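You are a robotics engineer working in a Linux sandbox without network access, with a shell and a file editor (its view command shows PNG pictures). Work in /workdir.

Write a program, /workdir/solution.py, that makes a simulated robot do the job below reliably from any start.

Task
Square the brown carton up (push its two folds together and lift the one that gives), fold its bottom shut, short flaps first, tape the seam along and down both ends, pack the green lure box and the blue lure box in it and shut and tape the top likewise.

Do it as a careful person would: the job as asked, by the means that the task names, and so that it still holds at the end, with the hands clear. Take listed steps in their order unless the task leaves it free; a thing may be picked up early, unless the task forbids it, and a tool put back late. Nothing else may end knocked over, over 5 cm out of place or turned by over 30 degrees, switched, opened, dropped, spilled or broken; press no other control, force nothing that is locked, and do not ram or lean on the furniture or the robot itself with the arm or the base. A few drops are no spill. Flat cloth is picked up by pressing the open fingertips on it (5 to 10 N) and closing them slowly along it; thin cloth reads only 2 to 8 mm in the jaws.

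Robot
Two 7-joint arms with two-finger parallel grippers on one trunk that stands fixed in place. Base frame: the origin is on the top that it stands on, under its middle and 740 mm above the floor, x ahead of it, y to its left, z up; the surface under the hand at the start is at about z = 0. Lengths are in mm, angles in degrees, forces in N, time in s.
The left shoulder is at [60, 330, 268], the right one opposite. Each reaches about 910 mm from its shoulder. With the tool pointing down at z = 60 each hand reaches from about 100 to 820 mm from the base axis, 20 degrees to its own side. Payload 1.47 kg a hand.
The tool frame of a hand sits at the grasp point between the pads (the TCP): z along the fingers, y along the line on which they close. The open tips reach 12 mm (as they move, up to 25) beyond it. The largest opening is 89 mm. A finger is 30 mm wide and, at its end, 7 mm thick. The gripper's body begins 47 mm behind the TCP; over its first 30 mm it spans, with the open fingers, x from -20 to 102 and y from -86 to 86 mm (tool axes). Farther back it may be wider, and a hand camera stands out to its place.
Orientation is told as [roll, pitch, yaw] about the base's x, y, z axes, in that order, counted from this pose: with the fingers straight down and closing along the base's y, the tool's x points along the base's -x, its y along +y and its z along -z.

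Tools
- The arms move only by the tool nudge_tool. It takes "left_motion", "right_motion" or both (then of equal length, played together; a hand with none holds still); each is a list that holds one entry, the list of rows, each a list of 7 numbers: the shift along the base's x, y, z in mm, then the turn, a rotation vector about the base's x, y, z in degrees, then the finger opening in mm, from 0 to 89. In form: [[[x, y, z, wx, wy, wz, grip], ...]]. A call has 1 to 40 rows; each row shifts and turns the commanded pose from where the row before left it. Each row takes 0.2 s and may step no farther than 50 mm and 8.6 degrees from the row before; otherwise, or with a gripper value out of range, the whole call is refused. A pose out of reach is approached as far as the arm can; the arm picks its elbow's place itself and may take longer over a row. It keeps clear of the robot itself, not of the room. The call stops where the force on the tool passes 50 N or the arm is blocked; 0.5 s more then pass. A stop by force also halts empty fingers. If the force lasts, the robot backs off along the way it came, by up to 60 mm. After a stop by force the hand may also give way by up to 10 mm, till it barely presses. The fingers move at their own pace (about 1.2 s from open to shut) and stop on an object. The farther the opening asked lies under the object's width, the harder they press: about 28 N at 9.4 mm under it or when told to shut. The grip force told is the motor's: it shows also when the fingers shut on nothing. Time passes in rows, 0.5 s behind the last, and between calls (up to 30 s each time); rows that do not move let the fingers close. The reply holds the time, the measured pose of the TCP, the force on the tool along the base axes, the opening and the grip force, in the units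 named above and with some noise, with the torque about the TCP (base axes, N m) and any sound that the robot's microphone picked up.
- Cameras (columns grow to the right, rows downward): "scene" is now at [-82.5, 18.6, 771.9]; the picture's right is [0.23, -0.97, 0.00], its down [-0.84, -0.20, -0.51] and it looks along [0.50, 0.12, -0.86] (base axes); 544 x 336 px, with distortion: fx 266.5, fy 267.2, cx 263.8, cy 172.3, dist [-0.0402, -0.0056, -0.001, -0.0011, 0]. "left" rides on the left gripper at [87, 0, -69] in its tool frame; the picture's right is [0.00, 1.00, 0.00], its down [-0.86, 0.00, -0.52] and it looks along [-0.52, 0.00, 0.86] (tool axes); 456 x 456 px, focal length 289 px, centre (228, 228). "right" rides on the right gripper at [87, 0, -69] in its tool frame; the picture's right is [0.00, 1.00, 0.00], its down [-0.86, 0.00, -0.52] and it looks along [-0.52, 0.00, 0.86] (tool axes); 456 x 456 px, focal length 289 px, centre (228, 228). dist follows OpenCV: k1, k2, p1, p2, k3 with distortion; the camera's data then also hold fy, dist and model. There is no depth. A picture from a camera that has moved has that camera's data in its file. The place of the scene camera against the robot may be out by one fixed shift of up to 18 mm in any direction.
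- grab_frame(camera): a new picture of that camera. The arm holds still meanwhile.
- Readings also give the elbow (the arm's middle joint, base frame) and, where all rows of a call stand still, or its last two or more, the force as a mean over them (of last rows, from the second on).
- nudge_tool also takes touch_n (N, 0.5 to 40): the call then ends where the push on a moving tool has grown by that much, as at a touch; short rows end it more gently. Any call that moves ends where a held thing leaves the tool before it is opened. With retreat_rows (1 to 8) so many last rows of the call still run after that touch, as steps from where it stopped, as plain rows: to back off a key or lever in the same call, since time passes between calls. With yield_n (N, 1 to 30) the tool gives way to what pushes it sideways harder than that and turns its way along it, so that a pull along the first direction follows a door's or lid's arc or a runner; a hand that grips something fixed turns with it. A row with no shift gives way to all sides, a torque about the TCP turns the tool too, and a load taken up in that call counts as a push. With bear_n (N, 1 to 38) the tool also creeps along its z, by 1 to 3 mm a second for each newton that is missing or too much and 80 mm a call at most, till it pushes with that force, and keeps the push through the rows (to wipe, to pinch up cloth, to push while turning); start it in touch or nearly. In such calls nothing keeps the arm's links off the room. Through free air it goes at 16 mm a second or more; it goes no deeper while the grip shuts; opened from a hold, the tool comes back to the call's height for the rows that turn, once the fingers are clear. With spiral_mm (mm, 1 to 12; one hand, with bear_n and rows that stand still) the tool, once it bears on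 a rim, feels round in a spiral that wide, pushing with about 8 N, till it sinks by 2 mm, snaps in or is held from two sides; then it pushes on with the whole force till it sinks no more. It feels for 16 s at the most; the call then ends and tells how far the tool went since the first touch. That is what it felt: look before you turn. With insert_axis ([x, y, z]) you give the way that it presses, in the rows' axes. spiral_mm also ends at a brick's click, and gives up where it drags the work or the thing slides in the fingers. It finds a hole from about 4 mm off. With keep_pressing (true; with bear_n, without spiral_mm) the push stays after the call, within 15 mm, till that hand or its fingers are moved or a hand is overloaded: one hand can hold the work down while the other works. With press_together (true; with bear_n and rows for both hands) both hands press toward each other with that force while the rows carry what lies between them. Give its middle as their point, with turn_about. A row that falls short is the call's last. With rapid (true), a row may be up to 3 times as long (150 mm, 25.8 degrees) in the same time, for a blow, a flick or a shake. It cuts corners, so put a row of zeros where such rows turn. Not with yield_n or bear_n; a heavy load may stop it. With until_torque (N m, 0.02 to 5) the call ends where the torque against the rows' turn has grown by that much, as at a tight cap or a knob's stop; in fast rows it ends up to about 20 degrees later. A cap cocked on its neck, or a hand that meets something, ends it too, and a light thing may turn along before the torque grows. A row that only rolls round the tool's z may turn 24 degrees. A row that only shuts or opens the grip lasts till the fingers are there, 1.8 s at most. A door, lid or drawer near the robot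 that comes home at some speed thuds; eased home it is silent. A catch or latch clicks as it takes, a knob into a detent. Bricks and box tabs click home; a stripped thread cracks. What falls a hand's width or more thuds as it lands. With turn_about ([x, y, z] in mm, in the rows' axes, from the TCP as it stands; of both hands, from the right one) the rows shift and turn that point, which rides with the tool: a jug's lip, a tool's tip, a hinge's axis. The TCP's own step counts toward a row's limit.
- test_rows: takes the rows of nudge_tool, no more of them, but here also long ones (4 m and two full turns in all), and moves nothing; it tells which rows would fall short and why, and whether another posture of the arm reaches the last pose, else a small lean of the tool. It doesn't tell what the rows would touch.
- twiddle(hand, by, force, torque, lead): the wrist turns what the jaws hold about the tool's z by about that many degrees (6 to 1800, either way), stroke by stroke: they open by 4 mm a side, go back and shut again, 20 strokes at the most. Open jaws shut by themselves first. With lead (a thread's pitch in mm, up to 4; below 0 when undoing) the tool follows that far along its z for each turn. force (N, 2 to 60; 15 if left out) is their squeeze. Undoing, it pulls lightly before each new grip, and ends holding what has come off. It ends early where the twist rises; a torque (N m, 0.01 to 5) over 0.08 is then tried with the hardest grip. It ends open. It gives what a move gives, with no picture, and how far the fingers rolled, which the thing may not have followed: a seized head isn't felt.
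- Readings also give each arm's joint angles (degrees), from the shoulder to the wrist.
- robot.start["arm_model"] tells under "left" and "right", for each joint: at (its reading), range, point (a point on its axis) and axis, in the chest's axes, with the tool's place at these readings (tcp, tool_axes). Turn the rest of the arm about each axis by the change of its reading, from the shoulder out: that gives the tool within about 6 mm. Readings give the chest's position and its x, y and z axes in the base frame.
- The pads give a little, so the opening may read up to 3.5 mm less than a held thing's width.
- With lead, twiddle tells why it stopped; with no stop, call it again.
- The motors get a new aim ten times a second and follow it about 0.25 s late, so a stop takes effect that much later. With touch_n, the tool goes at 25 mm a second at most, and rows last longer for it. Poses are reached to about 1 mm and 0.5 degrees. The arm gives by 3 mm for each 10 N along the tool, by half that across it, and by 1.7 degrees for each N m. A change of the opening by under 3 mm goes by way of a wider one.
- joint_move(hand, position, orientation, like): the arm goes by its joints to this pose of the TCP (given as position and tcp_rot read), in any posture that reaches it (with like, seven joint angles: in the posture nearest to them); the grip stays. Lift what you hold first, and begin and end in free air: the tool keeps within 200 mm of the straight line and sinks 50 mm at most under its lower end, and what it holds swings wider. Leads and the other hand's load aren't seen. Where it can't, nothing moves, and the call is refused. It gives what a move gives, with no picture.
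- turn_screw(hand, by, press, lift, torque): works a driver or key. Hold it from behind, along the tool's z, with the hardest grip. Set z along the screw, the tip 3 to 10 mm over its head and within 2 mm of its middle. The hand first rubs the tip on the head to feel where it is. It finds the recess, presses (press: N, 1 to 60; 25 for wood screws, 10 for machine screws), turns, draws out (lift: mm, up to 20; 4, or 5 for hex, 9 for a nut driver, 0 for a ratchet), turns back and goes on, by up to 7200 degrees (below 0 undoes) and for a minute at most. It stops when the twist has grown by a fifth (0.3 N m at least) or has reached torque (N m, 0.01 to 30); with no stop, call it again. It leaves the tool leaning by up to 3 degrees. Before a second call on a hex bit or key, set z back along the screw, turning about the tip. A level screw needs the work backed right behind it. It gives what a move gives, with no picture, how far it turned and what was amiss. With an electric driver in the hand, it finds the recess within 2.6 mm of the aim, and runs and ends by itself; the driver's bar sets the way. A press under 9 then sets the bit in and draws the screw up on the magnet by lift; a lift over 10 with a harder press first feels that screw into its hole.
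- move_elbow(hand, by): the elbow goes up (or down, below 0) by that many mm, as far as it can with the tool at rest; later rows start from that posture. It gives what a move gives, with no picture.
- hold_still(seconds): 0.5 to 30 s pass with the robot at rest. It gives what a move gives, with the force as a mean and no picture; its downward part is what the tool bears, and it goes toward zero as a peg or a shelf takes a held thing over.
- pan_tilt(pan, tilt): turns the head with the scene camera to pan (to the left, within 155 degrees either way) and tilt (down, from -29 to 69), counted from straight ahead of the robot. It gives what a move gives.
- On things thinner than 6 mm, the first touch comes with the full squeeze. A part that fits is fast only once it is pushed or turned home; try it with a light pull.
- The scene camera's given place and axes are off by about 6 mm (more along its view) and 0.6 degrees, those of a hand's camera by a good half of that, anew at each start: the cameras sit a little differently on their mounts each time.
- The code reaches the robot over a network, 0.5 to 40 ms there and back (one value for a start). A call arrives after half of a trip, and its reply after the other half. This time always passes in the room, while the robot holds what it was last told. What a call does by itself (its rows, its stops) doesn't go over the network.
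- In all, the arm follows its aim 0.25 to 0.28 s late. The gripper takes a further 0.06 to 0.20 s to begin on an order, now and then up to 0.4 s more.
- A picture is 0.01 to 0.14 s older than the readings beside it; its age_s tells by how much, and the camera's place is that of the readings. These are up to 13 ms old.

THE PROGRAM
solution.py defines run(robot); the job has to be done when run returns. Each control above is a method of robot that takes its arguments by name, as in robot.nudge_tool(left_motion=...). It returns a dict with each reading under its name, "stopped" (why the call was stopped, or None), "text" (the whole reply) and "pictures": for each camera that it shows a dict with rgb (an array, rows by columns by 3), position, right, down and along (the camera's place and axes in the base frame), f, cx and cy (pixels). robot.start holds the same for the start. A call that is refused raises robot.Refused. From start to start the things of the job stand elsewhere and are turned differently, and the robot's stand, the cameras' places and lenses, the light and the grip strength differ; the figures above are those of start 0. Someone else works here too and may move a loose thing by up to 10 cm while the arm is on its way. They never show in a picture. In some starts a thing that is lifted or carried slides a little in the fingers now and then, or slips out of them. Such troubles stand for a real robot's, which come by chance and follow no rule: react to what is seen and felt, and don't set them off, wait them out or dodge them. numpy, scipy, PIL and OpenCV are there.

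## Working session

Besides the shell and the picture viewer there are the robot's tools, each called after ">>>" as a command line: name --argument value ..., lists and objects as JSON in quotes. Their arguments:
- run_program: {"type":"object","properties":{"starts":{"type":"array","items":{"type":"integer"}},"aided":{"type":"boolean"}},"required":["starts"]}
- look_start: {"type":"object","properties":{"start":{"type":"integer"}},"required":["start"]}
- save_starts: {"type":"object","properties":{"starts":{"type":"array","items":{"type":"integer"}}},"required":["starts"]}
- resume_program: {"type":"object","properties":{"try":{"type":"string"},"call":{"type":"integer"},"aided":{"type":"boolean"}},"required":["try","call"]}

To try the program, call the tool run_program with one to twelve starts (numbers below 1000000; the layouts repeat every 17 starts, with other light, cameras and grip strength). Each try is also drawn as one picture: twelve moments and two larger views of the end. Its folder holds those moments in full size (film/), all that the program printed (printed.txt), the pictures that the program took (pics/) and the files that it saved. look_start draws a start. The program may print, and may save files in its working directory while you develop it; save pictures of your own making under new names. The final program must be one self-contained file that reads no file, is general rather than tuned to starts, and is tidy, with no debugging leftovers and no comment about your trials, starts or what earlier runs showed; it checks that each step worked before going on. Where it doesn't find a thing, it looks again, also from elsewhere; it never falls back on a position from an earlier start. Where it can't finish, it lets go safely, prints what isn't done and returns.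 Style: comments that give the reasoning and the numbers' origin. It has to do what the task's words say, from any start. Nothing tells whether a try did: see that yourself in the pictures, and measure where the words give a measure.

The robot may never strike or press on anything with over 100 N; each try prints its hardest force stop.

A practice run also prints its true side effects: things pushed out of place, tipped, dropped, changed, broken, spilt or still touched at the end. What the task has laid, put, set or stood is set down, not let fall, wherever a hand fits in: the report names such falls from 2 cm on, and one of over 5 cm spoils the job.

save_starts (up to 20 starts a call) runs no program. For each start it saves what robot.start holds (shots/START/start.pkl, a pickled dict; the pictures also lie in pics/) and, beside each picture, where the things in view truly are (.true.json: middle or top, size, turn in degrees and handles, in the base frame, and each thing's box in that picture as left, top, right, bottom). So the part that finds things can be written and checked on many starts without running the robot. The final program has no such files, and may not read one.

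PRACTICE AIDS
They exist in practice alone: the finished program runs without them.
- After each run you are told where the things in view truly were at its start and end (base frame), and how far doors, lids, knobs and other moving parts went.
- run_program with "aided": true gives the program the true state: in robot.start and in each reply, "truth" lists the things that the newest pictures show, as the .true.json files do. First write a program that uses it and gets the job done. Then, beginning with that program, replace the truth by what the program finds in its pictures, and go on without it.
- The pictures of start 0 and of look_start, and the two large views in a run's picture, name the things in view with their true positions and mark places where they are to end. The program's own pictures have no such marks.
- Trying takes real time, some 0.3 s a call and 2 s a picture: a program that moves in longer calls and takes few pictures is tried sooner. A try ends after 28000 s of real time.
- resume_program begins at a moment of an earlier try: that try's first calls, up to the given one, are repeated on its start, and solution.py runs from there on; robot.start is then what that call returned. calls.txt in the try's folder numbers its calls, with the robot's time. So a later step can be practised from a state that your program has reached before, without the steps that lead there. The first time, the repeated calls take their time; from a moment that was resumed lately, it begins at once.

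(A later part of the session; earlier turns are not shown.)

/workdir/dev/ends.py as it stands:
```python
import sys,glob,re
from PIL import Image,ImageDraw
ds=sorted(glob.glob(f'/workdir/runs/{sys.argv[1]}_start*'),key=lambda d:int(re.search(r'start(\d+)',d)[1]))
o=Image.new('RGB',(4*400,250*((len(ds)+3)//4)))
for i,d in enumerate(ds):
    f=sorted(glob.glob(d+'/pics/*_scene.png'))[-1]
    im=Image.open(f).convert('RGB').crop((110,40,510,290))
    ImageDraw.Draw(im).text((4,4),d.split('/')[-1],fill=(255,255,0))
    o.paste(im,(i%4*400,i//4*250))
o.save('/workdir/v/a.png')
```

>>> run_program --starts '[178,179,180,181,182,183,184,185,186,187,188,189]'

```text
start 178: the program ran to its end; ended at 818 s after 476 calls; force stops 0; side effects: none; picture: runs/109_start178/film.png
truly, at the start (base frame, mm): green lure box middle [312.0, 116.0, 16.0], turned -176.0 degrees; brown carton inside top [133.0, -132.0, 79.0], turned -69.0 degrees; blue lure box middle [295.0, 238.0, 16.0], turned -19.0 degrees; red sock middle [437.0, 363.0, 22.0]; yellow wiping cloth middle [581.0, 176.0, 22.0]; washing basket middle [622.0, 264.0, 25.0], turned -90.0 degrees; blue wiping cloth middle [623.0, 319.0, 21.0]; brown carton back top flap middle [297.0, -230.0, 11.0], turned to 0.0 degrees (shut 90.0, open 0.0); carton leaflet middle [617.0, -185.0, 133.0], turned -91.0 degrees; brown carton front top flap middle [244.0, -90.0, 2.0], turned to 0.0 degrees (shut 90.0, open 0.0); brown carton left top flap middle [228.0, -58.0, 8.0], turned to 0.0 degrees (shut 90.0, open 0.0); brown carton back wall middle [220.0, -259.0, 11.0], turned to 178.0 degrees (shut 90.0, open 0.0); brown carton left wall middle [155.0, -86.0, 8.0], turned to 2.0 degrees (shut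 90.0, open 0.0); brown carton back bottom flap middle [144.0, -288.0, 11.0], turned to 0.0 degrees (shut 90.0, open 0.0); brown carton front bottom flap middle [91.0, -147.0, 2.0], turned to 0.0 degrees (shut 90.0, open 0.0); brown carton left bottom flap middle [83.0, -113.0, 8.0], turned to 0.0 degrees (shut 90.0, open 0.0)
truly, at the end (base frame, mm): brown carton middle [374.0, -27.0, 45.0], turned -90.0 degrees; blue lure box middle [294.0, -29.0, 55.0], turned -60.0 degrees; red sock middle [437.0, 363.0, 22.0]; red tape gun middle [173.0, -486.0, 29.0], turned -8.0 degrees; red sock middle [421.0, -670.0, 24.0]; teal t-shirt middle [626.0, -579.0, 39.0]; shirt basket middle [622.0, -576.0, 35.0], turned -90.0 degrees
truly, parts that move: brown carton back top flap turns from 90 (shut) to 0 (open) degrees: 0 at the start, 0 to 90.3 on the way, 90 at the end; brown carton front top flap turns from 90 (shut) to 0 (open) degrees: 0 at the start, -1.4 to 90.3 on the way, 90 at the end; brown carton left top flap turns from 90 (shut) to 0 (open) degrees: 0 at the start, 0 to 96.9 on the way, 89.7 at the end; brown carton back wall turns from 90 (shut) to 0 (open) degrees: 178 at the start, 49 to 178 on the way, 90.2 at the end; brown carton left wall turns from 90 (shut) to 0 (open) degrees: 2 at the start, 2 to 131 on the way, 89.8 at the end; brown carton back bottom flap turns from 90 (shut) to 0 (open) degrees: 0 at the start, -0.5 to 90.3 on the way, 90 at the end; brown carton front bottom flap turns from 90 (shut) to 0 (open) degrees: 0 at the start, 0 to 90.3 on the way, 90 at the end; brown carton left bottom flap turns from 90 (shut) to 0 (open) degrees: 0 at the start, -5.9 to 146.2 on the way, 89.7 at the end
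The carton is packed and taped.

start 179: the program ran to its end; ended at 792 s after 454 calls; force stops 0; side effects: none; picture: runs/109_start179/film.png
truly, at the start (base frame, mm): green lure box middle [262.0, 151.0, 16.0], turned 1.0 degrees; brown carton inside top [112.0, -154.0, 79.0], turned -100.0 degrees; blue lure box middle [255.0, 330.0, 16.0], turned -124.0 degrees; carton leaflet middle [574.0, -167.0, 133.0], turned -93.0 degrees; brown carton left top flap middle [231.0, -140.0, 8.0], turned to 0.0 degrees (shut 90.0, open 0.0); brown carton front top flap middle [228.0, -175.0, 2.0], turned to 0.0 degrees (shut 90.0, open 0.0); yellow wiping cloth middle [581.0, 176.0, 22.0]; red sock middle [437.0, 363.0, 22.0]; brown carton left wall middle [154.0, -126.0, 8.0], turned to 2.0 degrees (shut 90.0, open 0.0); brown carton back top flap middle [202.0, -323.0, 11.0], turned to 0.0 degrees (shut 90.0, open 0.0); washing basket middle [622.0, 264.0, 25.0], turned -90.0 degrees; brown carton left bottom flap middle [78.0, -112.0, 8.0], turned to 0.0 degrees (shut 90.0, open 0.0); brown carton back wall middle [122.0, -308.0, 11.0], turned to 178.0 degrees (shut 90.0, open 0.0); blue wiping cloth middle [623.0, 319.0, 21.0]; brown carton front bottom flap middle [68.0, -146.0, 2.0], turned to 0.0 degrees (shut 90.0, open 0.0)
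truly, at the end (base frame, mm): brown carton middle [383.0, -31.0, 45.0], turned -89.0 degrees; blue lure box middle [310.0, -29.0, 55.0], turned -60.0 degrees; red tape gun middle [195.0, -516.0, 29.0], turned -5.0 degrees; red sock middle [437.0, 363.0, 22.0]; red sock middle [421.0, -670.0, 24.0]; teal t-shirt middle [626.0, -579.0, 39.0]; shirt basket middle [622.0, -576.0, 35.0], turned -90.0 degrees; brown carton right wall middle [307.0, -145.0, 45.0], turned to 88.9 degrees (shut 90.0, open 0.0)
truly, parts that move: brown carton left top flap turns from 90 (shut) to 0 (open) degrees: 0 at the start, 0 to 95.2 on the way, 89.8 at the end; brown carton front top flap turns from 90 (shut) to 0 (open) degrees: 0 at the start, -1.6 to 90.3 on the way, 90.1 at the end; brown carton left wall turns from 90 (shut) to 0 (open) degrees: 2 at the start, 2 to 130.4 on the way, 88.9 at the end; brown carton back top flap turns from 90 (shut) to 0 (open) degrees: 0 at the start, -0.1 to 90.3 on the way, 90.1 at the end; brown carton left bottom flap turns from 90 (shut) to 0 (open) degrees: 0 at the start, -5.8 to 147.7 on the way, 89.7 at the end; brown carton back wall turns from 90 (shut) to 0 (open) degrees: 178 at the start, 49.6 to 178 on the way, 91.1 at the end; brown carton front bottom flap turns from 90 (shut) to 0 (open) degrees: 0 at the start, 0 to 90.3 on the way, 90 at the end; brown carton back bottom flap turns from 90 (shut) to 0 (open) degrees: 0 at the start, -1.3 to 90.3 on the way, 90 at the end
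The carton is packed and taped.

start 180: the program ran to its end; ended at 849 s after 484 calls; force stops 0; side effects: none; picture: runs/109_start180/film.png
truly, at the start (base frame, mm): green lure box middle [239.0, 184.0, 16.0], turned 12.0 degrees; brown carton inside top [93.0, -15.0, 79.0], turned -86.0 degrees; blue lure box middle [215.0, 334.0, 16.0], turned 152.0 degrees; carton leaflet middle [584.0, -113.0, 133.0], turned -91.0 degrees; teal t-shirt middle [626.0, -530.0, 39.0]; shirt basket middle [622.0, -526.0, 35.0], turned -90.0 degrees; red sock middle [420.0, -620.0, 24.0]; red tape gun middle [187.0, -471.0, 29.0], turned 7.0 degrees; brown carton back top flap middle [221.0, -156.0, 11.0], turned to 0.0 degrees (shut 90.0, open 0.0)
truly, at the end (base frame, mm): brown carton middle [378.0, -34.0, 45.0], turned -90.0 degrees; green lure box middle [298.0, -26.0, 23.0], turned -59.0 degrees; blue lure box middle [301.0, -48.0, 55.0], turned 120.0 degrees; red sock middle [437.0, 413.0, 22.0]; red tape gun middle [186.0, -472.0, 29.0], turned 6.0 degrees; red sock middle [420.0, -625.0, 22.0]; teal t-shirt middle [626.0, -530.0, 39.0]; shirt basket middle [622.0, -526.0, 35.0], turned -90.0 degrees; brown carton right wall middle [301.0, -146.0, 45.0], turned to 89.8 degrees (shut 90.0, open 0.0)
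truly, parts that move: brown carton back top flap turns from 90 (shut) to 0 (open) degrees: 0 at the start, -0.1 to 90.3 on the way, 90 at the end; brown carton back wall turns from 90 (shut) to 0 (open) degrees: 178 at the start, 49 to 178 on the way, 90.2 at the end; brown carton back bottom flap turns from 90 (shut) to 0 (open) degrees: 0 at the start, -0.1 to 90.3 on the way, 90 at the end; brown carton front top flap turns from 90 (shut) to 0 (open) degrees: 0 at the start, -1.5 to 90.3 on the way, 90 at the end; brown carton left top flap turns from 90 (shut) to 0 (open) degrees: 0 at the start, 0 to 96.2 on the way, 89.7 at the end; brown carton left wall turns from 90 (shut) to 0 (open) degrees: 2 at the start, 2 to 131 on the way, 89.8 at the end; brown carton front bottom flap turns from 90 (shut) to 0 (open) degrees: 0 at the start, 0 to 90.3 on the way, 90 at the end; brown carton left bottom flap turns from 90 (shut) to 0 (open) degrees: 0 at the start, -6 to 146.6 on the way, 89.7 at the end
Could not slide the carton into place and set the head camera: what the right hand held has slipped out.
Could not tape the top: stopped in row 10 (right hand): the held thing left the tool; the commanded pose is now the measured one.
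The carton is packed and taped.

start 181: the program ran to its end; ended at 871 s after 501 calls; force stops 0; side effects: none; picture: runs/109_start181/film.png
truly, at the start (base frame, mm): green lure box middle [227.0, 159.0, 16.0], turned 157.0 degrees; brown carton inside top [112.0, -88.0, 79.0], turned -114.0 degrees; blue lure box middle [273.0, 327.0, 16.0], turned 38.0 degrees; carton leaflet middle [565.0, -162.0, 133.0], turned -87.0 degrees; red sock middle [437.0, 363.0, 22.0]; yellow wiping cloth middle [581.0, 176.0, 22.0]; blue wiping cloth middle [624.0, 318.0, 21.0]; washing basket middle [622.0, 264.0, 25.0], turned -90.0 degrees; brown carton left top flap middle [231.0, -103.0, 8.0], turned to 0.0 degrees (shut 90.0, open 0.0); brown carton front top flap middle [220.0, -136.0, 2.0], turned to 0.0 degrees (shut 90.0, open 0.0); brown carton left wall middle [160.0, -71.0, 8.0], turned to 2.0 degrees (shut 90.0, open 0.0); brown carton back top flap middle [159.0, -273.0, 11.0], turned to 0.0 degrees (shut 90.0, open 0.0); brown carton left bottom flap middle [90.0, -40.0, 8.0], turned to 0.0 degrees (shut 90.0, open 0.0)
truly, at the end (base frame, mm): brown carton middle [376.0, -26.0, 45.0], turned -90.0 degrees; blue lure box middle [297.0, -19.0, 55.0], turned 121.0 degrees; red tape gun middle [273.0, -490.0, 29.0], turned 11.0 degrees; red sock middle [437.0, 363.0, 22.0]; red sock middle [420.0, -670.0, 24.0]; teal t-shirt middle [626.0, -580.0, 39.0]; shirt basket middle [622.0, -576.0, 35.0], turned -90.0 degrees
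truly, parts that move: brown carton left top flap turns from 90 (shut) to 0 (open) degrees: 0 at the start, 0 to 96 on the way, 89.7 at the end; brown carton front top flap turns from 90 (shut) to 0 (open) degrees: 0 at the start, -1.4 to 90.3 on the way, 90 at the end; brown carton left wall turns from 90 (shut) to 0 (open) degrees: 2 at the start, 2 to 129.9 on the way, 88.3 at the end; brown carton back top flap turns from 90 (shut) to 0 (open) degrees: 0 at the start, 0 to 90.3 on the way, 90 at the end; brown carton left bottom flap turns from 90 (shut) to 0 (open) degrees: 0 at the start, -6 to 154 on the way, 89.7 at the end; brown carton back wall turns from 90 (shut) to 0 (open) degrees: 178 at the start, 50.1 to 178 on the way, 91.7 at the end; brown carton back bottom flap turns from 90 (shut) to 0 (open) degrees: 0 at the start, -1.2 to 90.4 on the way, 90 at the end; brown carton right top flap turns from 90 (shut) to 0 (open) degrees: -0 at the start, -0 to 93.9 on the way, 89.7 at the end
Could not fold the bottom: a hand has missed its flap.
The carton is packed and taped.

start 182: the program ran to its end; ended at 785 s after 442 calls; force stops 0; side effects: none; picture: runs/109_start182/film.png
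truly, at the start (base frame, mm): green lure box middle [311.0, 236.0, 16.0], turned -118.0 degrees; brown carton inside top [129.0, -136.0, 79.0], turned -67.0 degrees; blue lure box middle [183.0, 260.0, 16.0], turned 107.0 degrees; carton leaflet middle [584.0, -159.0, 133.0], turned -89.0 degrees; yellow wiping cloth middle [581.0, 176.0, 22.0]; red sock middle [437.0, 363.0, 22.0]; washing basket middle [622.0, 264.0, 25.0], turned -90.0 degrees; blue wiping cloth middle [624.0, 318.0, 21.0]; teal t-shirt middle [626.0, -580.0, 39.0]; shirt basket middle [622.0, -576.0, 35.0], turned -90.0 degrees; brown carton back top flap middle [297.0, -226.0, 11.0], turned to 0.0 degrees (shut 90.0, open 0.0); brown carton back wall middle [222.0, -259.0, 11.0], turned to 178.0 degrees (shut 90.0, open 0.0); red sock middle [420.0, -670.0, 24.0]
truly, at the end (base frame, mm): brown carton middle [375.0, -29.0, 45.0], turned -90.0 degrees; green lure box middle [299.0, -41.0, 23.0], turned 121.0 degrees; brown carton inside top [298.0, -29.0, 8.0], turned -90.0 degrees; blue lure box middle [296.0, -22.0, 55.0], turned 120.0 degrees; red sock middle [437.0, 363.0, 22.0]; red tape gun middle [178.0, -526.0, 29.0], turned 0.0 degrees; red sock middle [420.0, -670.0, 24.0]; teal t-shirt middle [626.0, -580.0, 39.0]; shirt basket middle [622.0, -576.0, 35.0], turned -90.0 degrees
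truly, parts that move: brown carton back top flap turns from 90 (shut) to 0 (open) degrees: 0 at the start, 0 to 90.3 on the way, 90 at the end; brown carton back wall turns from 90 (shut) to 0 (open) degrees: 178 at the start, 50.1 to 178 on the way, 90.3 at the end; brown carton front top flap turns from 90 (shut) to 0 (open) degrees: 0 at the start, -1.6 to 90.3 on the way, 90 at the end; brown carton back bottom flap turns from 90 (shut) to 0 (open) degrees: 0 at the start, -1.1 to 90.3 on the way, 90 at the end; brown carton left top flap turns from 90 (shut) to 0 (open) degrees: 0 at the start, 0 to 96.5 on the way, 89.7 at the end; brown carton left wall turns from 90 (shut) to 0 (open) degrees: 2 at the start, 2 to 129.9 on the way, 89.7 at the end; brown carton front bottom flap turns from 90 (shut) to 0 (open) degrees: 0 at the start, 0 to 90.3 on the way, 90 at the end; brown carton left bottom flap turns from 90 (shut) to 0 (open) degrees: 0 at the start, -6 to 146.8 on the way, 89.7 at the end
Could not pack the blue lure box: the blue lure box is not held by its middle.
The carton is packed and taped.

start 183: the program ran to its end; ended at 818 s after 466 calls; force stops 0; side effects: none; picture: runs/109_start183/film.png
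truly, at the start (base frame, mm): green lure box middle [299.0, 163.0, 16.0], turned 111.0 degrees; brown carton inside top [121.0, -77.0, 79.0], turned -73.0 degrees; blue lure box middle [111.0, 149.0, 16.0], turned -171.0 degrees; red sock middle [437.0, 313.0, 22.0]; carton leaflet middle [583.0, -216.0, 133.0], turned -82.0 degrees; brown carton back top flap middle [279.0, -184.0, 11.0], turned to 0.0 degrees (shut 90.0, open 0.0); brown carton front top flap middle [234.0, -41.0, 2.0], turned to 0.0 degrees (shut 90.0, open 0.0); yellow wiping cloth middle [581.0, 126.0, 22.0]; brown carton left top flap middle [220.0, -9.0, 8.0], turned to 0.0 degrees (shut 90.0, open 0.0); blue wiping cloth middle [623.0, 269.0, 21.0]; washing basket middle [622.0, 214.0, 25.0], turned -90.0 degrees; brown carton back wall middle [202.0, -208.0, 11.0], turned to 178.0 degrees (shut 90.0, open 0.0); brown carton left wall middle [146.0, -32.0, 8.0], turned to 2.0 degrees (shut 90.0, open 0.0); brown carton back bottom flap middle [124.0, -233.0, 11.0], turned to 0.0 degrees (shut 90.0, open 0.0); brown carton front bottom flap middle [79.0, -90.0, 2.0], turned to 0.0 degrees (shut 90.0, open 0.0); brown carton left bottom flap middle [72.0, -55.0, 8.0], turned to 0.0 degrees (shut 90.0, open 0.0)
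truly, at the end (base frame, mm): brown carton middle [375.0, -27.0, 45.0], turned -90.0 degrees; green lure box middle [295.0, -24.0, 23.0], turned 120.0 degrees; brown carton inside top [299.0, -27.0, 8.0], turned -90.0 degrees; red tape gun middle [205.0, -562.0, 29.0], turned 32.0 degrees; red sock middle [437.0, 313.0, 22.0]; red sock middle [421.0, -720.0, 24.0]; carton leaflet middle [583.0, -216.0, 133.0], turned -82.0 degrees; teal t-shirt middle [626.0, -629.0, 39.0]
truly, parts that move: brown carton back top flap turns from 90 (shut) to 0 (open) degrees: 0 at the start, 0 to 90.3 on the way, 90 at the end; brown carton front top flap turns from 90 (shut) to 0 (open) degrees: 0 at the start, -2.6 to 90.3 on the way, 90 at the end; brown carton left top flap turns from 90 (shut) to 0 (open) degrees: 0 at the start, 0 to 96.2 on the way, 89.7 at the end; brown carton back wall turns from 90 (shut) to 0 (open) degrees: 178 at the start, 50.3 to 178 on the way, 90.7 at the end; brown carton left wall turns from 90 (shut) to 0 (open) degrees: 2 at the start, 2 to 129.7 on the way, 89.3 at the end; brown carton back bottom flap turns from 90 (shut) to 0 (open) degrees: 0 at the start, -1.4 to 90.3 on the way, 90 at the end; brown carton front bottom flap turns from 90 (shut) to 0 (open) degrees: 0 at the start, 0 to 90.3 on the way, 90 at the end; brown carton left bottom flap turns from 90 (shut) to 0 (open) degrees: 0 at the start, -6 to 145.4 on the way, 89.7 at the end
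The carton is packed and taped.

start 184: the program ran to its end; ended at 796 s after 461 calls; force stops 0; side effects: none; picture: runs/109_start184/film.png
truly, at the start (base frame, mm): green lure box middle [220.0, 101.0, 16.0], turned -159.0 degrees; brown carton inside top [92.0, -118.0, 79.0], turned -103.0 degrees; blue lure box middle [291.0, 314.0, 16.0], turned -31.0 degrees; carton leaflet middle [589.0, -160.0, 133.0], turned -94.0 degrees; red sock middle [437.0, 363.0, 22.0]; yellow wiping cloth middle [581.0, 176.0, 22.0]; brown carton left top flap middle [211.0, -110.0, 8.0], turned to 0.0 degrees (shut 90.0, open 0.0); brown carton front top flap middle [207.0, -145.0, 2.0], turned to 0.0 degrees (shut 90.0, open 0.0); washing basket middle [622.0, 264.0, 25.0], turned -90.0 degrees; blue wiping cloth middle [624.0, 318.0, 21.0]; brown carton back top flap middle [174.0, -291.0, 11.0], turned to 0.0 degrees (shut 90.0, open 0.0); brown carton left wall middle [136.0, -92.0, 8.0], turned to 2.0 degrees (shut 90.0, open 0.0); brown carton back wall middle [95.0, -273.0, 11.0], turned to 178.0 degrees (shut 90.0, open 0.0); red tape gun middle [199.0, -486.0, 29.0], turned -13.0 degrees
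truly, at the end (base frame, mm): brown carton middle [380.0, -27.0, 45.0], turned -89.0 degrees; blue lure box middle [304.0, -33.0, 55.0], turned -60.0 degrees; red tape gun middle [198.0, -484.0, 29.0], turned -14.0 degrees; red sock middle [437.0, 363.0, 22.0]; red sock middle [420.0, -670.0, 24.0]; teal t-shirt middle [626.0, -580.0, 39.0]; shirt basket middle [622.0, -576.0, 35.0], turned -90.0 degrees
truly, parts that move: brown carton left top flap turns from 90 (shut) to 0 (open) degrees: 0 at the start, 0 to 95.1 on the way, 89.7 at the end; brown carton front top flap turns from 90 (shut) to 0 (open) degrees: 0 at the start, -2.5 to 90.3 on the way, 90 at the end; brown carton back top flap turns from 90 (shut) to 0 (open) degrees: 0 at the start, 0 to 90.3 on the way, 90 at the end; brown carton left wall turns from 90 (shut) to 0 (open) degrees: 2 at the start, 2 to 130.7 on the way, 89.9 at the end; brown carton back wall turns from 90 (shut) to 0 (open) degrees: 178 at the start, 49.3 to 178 on the way, 90.1 at the end; brown carton left bottom flap turns from 90 (shut) to 0 (open) degrees: 0 at the start, -5.9 to 146.4 on the way, 89.7 at the end; brown carton front bottom flap turns from 90 (shut) to 0 (open) degrees: 0 at the start, 0 to 90.3 on the way, 90 at the end; brown carton back bottom flap turns from 90 (shut) to 0 (open) degrees: 0 at the start, 0 to 90.3 on the way, 90 at the end
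The carton is packed and taped.

start 185: the program ran to its end; ended at 801 s after 458 calls; force stops 0; side effects: none; picture: runs/109_start185/film.png
truly, at the start (base frame, mm): green lure box middle [254.0, 130.0, 16.0], turned 178.0 degrees; brown carton inside top [122.0, -149.0, 79.0], turned -98.0 degrees; blue lure box middle [240.0, 268.0, 16.0], turned 136.0 degrees; yellow wiping cloth middle [581.0, 176.0, 22.0]; carton leaflet middle [610.0, -163.0, 133.0], turned -94.0 degrees; washing basket middle [622.0, 264.0, 25.0], turned -90.0 degrees; red sock middle [437.0, 363.0, 22.0]; blue wiping cloth middle [623.0, 319.0, 21.0]; brown carton front top flap middle [239.0, -167.0, 2.0], turned to 0.0 degrees (shut 90.0, open 0.0); brown carton left top flap middle [240.0, -131.0, 8.0], turned to 0.0 degrees (shut 90.0, open 0.0); brown carton back top flap middle [217.0, -315.0, 11.0], turned to 0.0 degrees (shut 90.0, open 0.0); brown carton left wall middle [164.0, -120.0, 8.0], turned to 2.0 degrees (shut 90.0, open 0.0); brown carton back wall middle [136.0, -303.0, 11.0], turned to 178.0 degrees (shut 90.0, open 0.0); red tape gun middle [189.0, -530.0, 29.0], turned 20.0 degrees
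truly, at the end (base frame, mm): brown carton middle [380.0, -29.0, 45.0], turned -90.0 degrees; green lure box middle [304.0, -33.0, 23.0], turned -59.0 degrees; blue lure box middle [304.0, -36.0, 55.0], turned 121.0 degrees; red tape gun middle [188.0, -532.0, 29.0], turned 20.0 degrees; red sock middle [437.0, 363.0, 22.0]; red sock middle [421.0, -670.0, 24.0]; teal t-shirt middle [626.0, -579.0, 39.0]; shirt basket middle [622.0, -576.0, 35.0], turned -90.0 degrees
truly, parts that move: brown carton front top flap turns from 90 (shut) to 0 (open) degrees: 0 at the start, -1.5 to 90.3 on the way, 90 at the end; brown carton left top flap turns from 90 (shut) to 0 (open) degrees: 0 at the start, 0 to 95.4 on the way, 89.7 at the end; brown carton back top flap turns from 90 (shut) to 0 (open) degrees: 0 at the start, -0.1 to 90.3 on the way, 90 at the end; brown carton left wall turns from 90 (shut) to 0 (open) degrees: 2 at the start, 2 to 130.4 on the way, 89.7 at the end; brown carton back wall turns from 90 (shut) to 0 (open) degrees: 178 at the start, 49.6 to 178 on the way, 90.3 at the end; brown carton left bottom flap turns from 90 (shut) to 0 (open) degrees: 0 at the start, -6.1 to 147.3 on the way, 89.7 at the end; brown carton front bottom flap turns from 90 (shut) to 0 (open) degrees: 0 at the start, 0 to 90.3 on the way, 90 at the end; brown carton back bottom flap turns from 90 (shut) to 0 (open) degrees: 0 at the start, 0 to 90.3 on the way, 90 at the end
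The carton is packed and taped.

start 186: the program ran to its end; ended at 786 s after 446 calls; force stops 0; side effects: none; picture: runs/109_start186/film.png
truly, at the start (base frame, mm): green lure box middle [129.0, 113.0, 16.0], turned -36.0 degrees; brown carton inside top [117.0, -91.0, 79.0], turned -107.0 degrees; blue lure box middle [299.0, 316.0, 16.0], turned -98.0 degrees; carton leaflet middle [556.0, -166.0, 133.0], turned -92.0 degrees; red sock middle [437.0, 363.0, 22.0]; yellow wiping cloth middle [581.0, 176.0, 22.0]; brown carton left top flap middle [237.0, -92.0, 8.0], turned to 0.0 degrees (shut 90.0, open 0.0); brown carton front top flap middle [230.0, -126.0, 2.0], turned to 0.0 degrees (shut 90.0, open 0.0); washing basket middle [622.0, 264.0, 25.0], turned -90.0 degrees; blue wiping cloth middle [623.0, 319.0, 21.0]; brown carton left wall middle [163.0, -69.0, 8.0], turned to 2.0 degrees (shut 90.0, open 0.0); brown carton back top flap middle [186.0, -269.0, 11.0], turned to 0.0 degrees (shut 90.0, open 0.0); brown carton left bottom flap middle [89.0, -46.0, 8.0], turned to 0.0 degrees (shut 90.0, open 0.0); brown carton back wall middle [108.0, -245.0, 11.0], turned to 178.0 degrees (shut 90.0, open 0.0)
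truly, at the end (base frame, mm): brown carton middle [377.0, -33.0, 45.0], turned -90.0 degrees; green lure box middle [301.0, -27.0, 23.0], turned -61.0 degrees; blue lure box middle [299.0, -25.0, 55.0], turned -60.0 degrees; red tape gun middle [187.0, -502.0, 29.0], turned 12.0 degrees; red sock middle [437.0, 363.0, 22.0]; red sock middle [421.0, -670.0, 24.0]; teal t-shirt middle [626.0, -579.0, 39.0]; shirt basket middle [622.0, -576.0, 35.0], turned -90.0 degrees
truly, parts that move: brown carton left top flap turns from 90 (shut) to 0 (open) degrees: 0 at the start, 0 to 95.7 on the way, 89.7 at the end; brown carton front top flap turns from 90 (shut) to 0 (open) degrees: 0 at the start, -0.9 to 90.3 on the way, 90 at the end; brown carton left wall turns from 90 (shut) to 0 (open) degrees: 2 at the start, 2 to 130.9 on the way, 89.5 at the end; brown carton back top flap turns from 90 (shut) to 0 (open) degrees: 0 at the start, 0 to 90.3 on the way, 90 at the end; brown carton left bottom flap turns from 90 (shut) to 0 (open) degrees: 0 at the start, -6.1 to 148.2 on the way, 89.7 at the end; brown carton back wall turns from 90 (shut) to 0 (open) degrees: 178 at the start, 49.1 to 178 on the way, 90.5 at the end; brown carton right top flap turns from 90 (shut) to 0 (open) degrees: -0 at the start, -0 to 94 on the way, 89.7 at the end; brown carton front bottom flap turns from 90 (shut) to 0 (open) degrees: 0 at the start, 0 to 90.3 on the way, 90 at the end
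The carton is packed and taped.

start 187: the program ran to its end; ended at 827 s after 470 calls; force stops 0; side effects: none; picture: runs/109_start187/film.png
truly, at the start (base frame, mm): green lure box middle [296.0, 145.0, 16.0], turned 12.0 degrees; brown carton inside top [203.0, -73.0, 79.0], turned -3.0 degrees; blue lure box middle [223.0, 287.0, 16.0], turned 149.0 degrees; carton leaflet middle [585.0, -163.0, 133.0], turned -86.0 degrees; teal t-shirt middle [626.0, -580.0, 39.0]; red sock middle [437.0, 363.0, 22.0]; shirt basket middle [622.0, -576.0, 35.0], turned -90.0 degrees; brown carton back bottom flap middle [350.0, -125.0, 11.0], turned to 0.0 degrees (shut 90.0, open 0.0); yellow wiping cloth middle [581.0, 176.0, 22.0]; brown carton back top flap middle [358.0, 38.0, 11.0], turned to 0.0 degrees (shut 90.0, open 0.0); blue wiping cloth middle [624.0, 318.0, 21.0]; brown carton back wall middle [354.0, -43.0, 11.0], turned to 178.0 degrees (shut 90.0, open 0.0); washing basket middle [622.0, 264.0, 25.0], turned -90.0 degrees; red sock middle [420.0, -670.0, 24.0]; red tape gun middle [189.0, -512.0, 29.0], turned 12.0 degrees; brown carton front top flap middle [209.0, 45.0, 2.0], turned to 0.0 degrees (shut 90.0, open 0.0)
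truly, at the end (base frame, mm): green lure box middle [309.0, -27.0, 23.0], turned -58.0 degrees; brown carton inside top [306.0, -31.0, 8.0], turned -89.0 degrees; red tape gun middle [193.0, -512.0, 29.0], turned 12.0 degrees; red sock middle [437.0, 363.0, 22.0]; red sock middle [420.0, -670.0, 24.0]; teal t-shirt middle [626.0, -580.0, 39.0]; shirt basket middle [622.0, -576.0, 35.0], turned -90.0 degrees
truly, parts that move: brown carton back bottom flap turns from 90 (shut) to 0 (open) degrees: 0 at the start, -1.2 to 90.3 on the way, 90 at the end; brown carton back top flap turns from 90 (shut) to 0 (open) degrees: 0 at the start, -0.3 to 90.3 on the way, 90 at the end; brown carton back wall turns from 90 (shut) to 0 (open) degrees: 178 at the start, 48.8 to 178 on the way, 90.4 at the end; brown carton front top flap turns from 90 (shut) to 0 (open) degrees: 0 at the start, -1.9 to 90.3 on the way, 90 at the end; brown carton front bottom flap turns from 90 (shut) to 0 (open) degrees: 0 at the start, 0 to 90.3 on the way, 90 at the end; brown carton left bottom flap turns from 90 (shut) to 0 (open) degrees: 0 at the start, -6 to 145.3 on the way, 89.7 at the end; brown carton left wall turns from 90 (shut) to 0 (open) degrees: 2 at the start, 2 to 131.2 on the way, 89.6 at the end; brown carton right bottom flap turns from 90 (shut) to 0 (open) degrees: -0 at the start, -1 to 149 on the way, 89.8 at the end
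The carton is packed and taped.

start 188: the program ran to its end; ended at 787 s after 447 calls; force stops 0; side effects: none; picture: runs/109_start188/film.png
truly, at the start (base frame, mm): green lure box middle [79.0, 181.0, 16.0], turned 120.0 degrees; brown carton inside top [190.0, -74.0, 79.0], turned -63.0 degrees; blue lure box middle [270.0, 210.0, 16.0], turned -160.0 degrees; carton leaflet middle [570.0, -135.0, 133.0], turned -88.0 degrees; red sock middle [437.0, 363.0, 22.0]; teal t-shirt middle [626.0, -580.0, 39.0]; shirt basket middle [622.0, -576.0, 35.0], turned -90.0 degrees; yellow wiping cloth middle [581.0, 176.0, 22.0]; blue wiping cloth middle [624.0, 318.0, 21.0]; washing basket middle [622.0, 264.0, 25.0], turned -90.0 degrees; brown carton left top flap middle [276.0, 10.0, 8.0], turned to 0.0 degrees (shut 90.0, open 0.0); brown carton front top flap middle [295.0, -19.0, 2.0], turned to 0.0 degrees (shut 90.0, open 0.0); brown carton back top flap middle [364.0, -153.0, 11.0], turned to 0.0 degrees (shut 90.0, open 0.0); brown carton left wall middle [207.0, -25.0, 8.0], turned to 2.0 degrees (shut 90.0, open 0.0); brown carton back wall middle [292.0, -190.0, 11.0], turned to 178.0 degrees (shut 90.0, open 0.0)
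truly, at the end (base frame, mm): green lure box middle [306.0, -22.0, 23.0], turned 121.0 degrees; blue lure box middle [308.0, -37.0, 55.0], turned -60.0 degrees; red tape gun middle [215.0, -528.0, 29.0], turned 10.0 degrees; red sock middle [437.0, 363.0, 22.0]; red sock middle [420.0, -670.0, 24.0]; teal t-shirt middle [626.0, -580.0, 39.0]; shirt basket middle [622.0, -576.0, 35.0], turned -90.0 degrees
truly, parts that move: brown carton left top flap turns from 90 (shut) to 0 (open) degrees: 0 at the start, 0 to 95.1 on the way, 89.7 at the end; brown carton front top flap turns from 90 (shut) to 0 (open) degrees: 0 at the start, -2.1 to 90.3 on the way, 90 at the end; brown carton back top flap turns from 90 (shut) to 0 (open) degrees: 0 at the start, 0 to 90.3 on the way, 90 at the end; brown carton left wall turns from 90 (shut) to 0 (open) degrees: 2 at the start, 2 to 130.9 on the way, 89.1 at the end; brown carton back wall turns from 90 (shut) to 0 (open) degrees: 178 at the start, 49.1 to 178 on the way, 90.8 at the end; brown carton back bottom flap turns from 90 (shut) to 0 (open) degrees: 0 at the start, -1.2 to 90.3 on the way, 90.1 at the end; brown carton front bottom flap turns from 90 (shut) to 0 (open) degrees: 0 at the start, 0 to 90.3 on the way, 90 at the end; brown carton left bottom flap turns from 90 (shut) to 0 (open) degrees: 0 at the start, -5.9 to 146.7 on the way, 89.7 at the end
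The carton is packed and taped.

start 189: the program ran to its end; ended at 784 s after 440 calls; force stops 0; side effects: none; picture: runs/109_start189/film.png
truly, at the start (base frame, mm): green lure box middle [273.0, 93.0, 16.0], turned -157.0 degrees; brown carton inside top [87.0, -77.0, 79.0], turned -90.0 degrees; blue lure box middle [276.0, 251.0, 16.0], turned -31.0 degrees; carton leaflet middle [620.0, -151.0, 133.0], turned -90.0 degrees; red sock middle [437.0, 363.0, 22.0]; brown carton back top flap middle [206.0, -227.0, 11.0], turned to 0.0 degrees (shut 90.0, open 0.0); brown carton front top flap middle [206.0, -77.0, 2.0], turned to 0.0 degrees (shut 90.0, open 0.0); brown carton left top flap middle [202.0, -42.0, 8.0], turned to 0.0 degrees (shut 90.0, open 0.0); yellow wiping cloth middle [581.0, 176.0, 22.0]; blue wiping cloth middle [623.0, 319.0, 21.0]; washing basket middle [622.0, 264.0, 25.0], turned -90.0 degrees; brown carton back wall middle [125.0, -227.0, 11.0], turned to 178.0 degrees (shut 90.0, open 0.0); brown carton left wall middle [125.0, -42.0, 8.0], turned to 2.0 degrees (shut 90.0, open 0.0)
truly, at the end (base frame, mm): brown carton middle [382.0, -29.0, 45.0], turned -90.0 degrees; blue lure box middle [307.0, -32.0, 55.0], turned -59.0 degrees; red tape gun middle [178.0, -486.0, 29.0], turned 9.0 degrees; red sock middle [437.0, 363.0, 22.0]; red sock middle [421.0, -670.0, 24.0]; teal t-shirt middle [626.0, -579.0, 39.0]; shirt basket middle [622.0, -576.0, 35.0], turned -90.0 degrees
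truly, parts that move: brown carton back top flap turns from 90 (shut) to 0 (open) degrees: 0 at the start, 0 to 90.3 on the way, 90 at the end; brown carton front top flap turns from 90 (shut) to 0 (open) degrees: 0 at the start, -1.8 to 90.3 on the way, 90 at the end; brown carton left top flap turns from 90 (shut) to 0 (open) degrees: 0 at the start, 0 to 94.8 on the way, 89.7 at the end; brown carton back wall turns from 90 (shut) to 0 (open) degrees: 178 at the start, 49 to 178 on the way, 90.3 at the end; brown carton left wall turns from 90 (shut) to 0 (open) degrees: 2 at the start, 2 to 131 on the way, 89.7 at the end; brown carton right top flap turns from 90 (shut) to 0 (open) degrees: -0 at the start, -0 to 92.6 on the way, 89.7 at the end; brown carton left bottom flap turns from 90 (shut) to 0 (open) degrees: 0 at the start, -5.9 to 145.8 on the way, 89.7 at the end; brown carton front bottom flap turns from 90 (shut) to 0 (open) degrees: 0 at the start, 0 to 90.3 on the way, 90 at the end
The carton is packed and taped.
```

```bash
cd /workdir/dev; python3 ends.py 109; ls ../runs/109_start183 ../runs/109_start183/film | head -40
```

```text
../runs/109_start183:
calls.txt
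film
film.png
pics
printed.txt
solution.py

../runs/109_start183/film:
00_0s.png
01_71s.png
02_174s.png
03_247s.png
04_392s.png
05_475s.png
06_523s.png
07_557s.png
08_652s.png
09_668s.png
10_783s.png
11_818s.png
```

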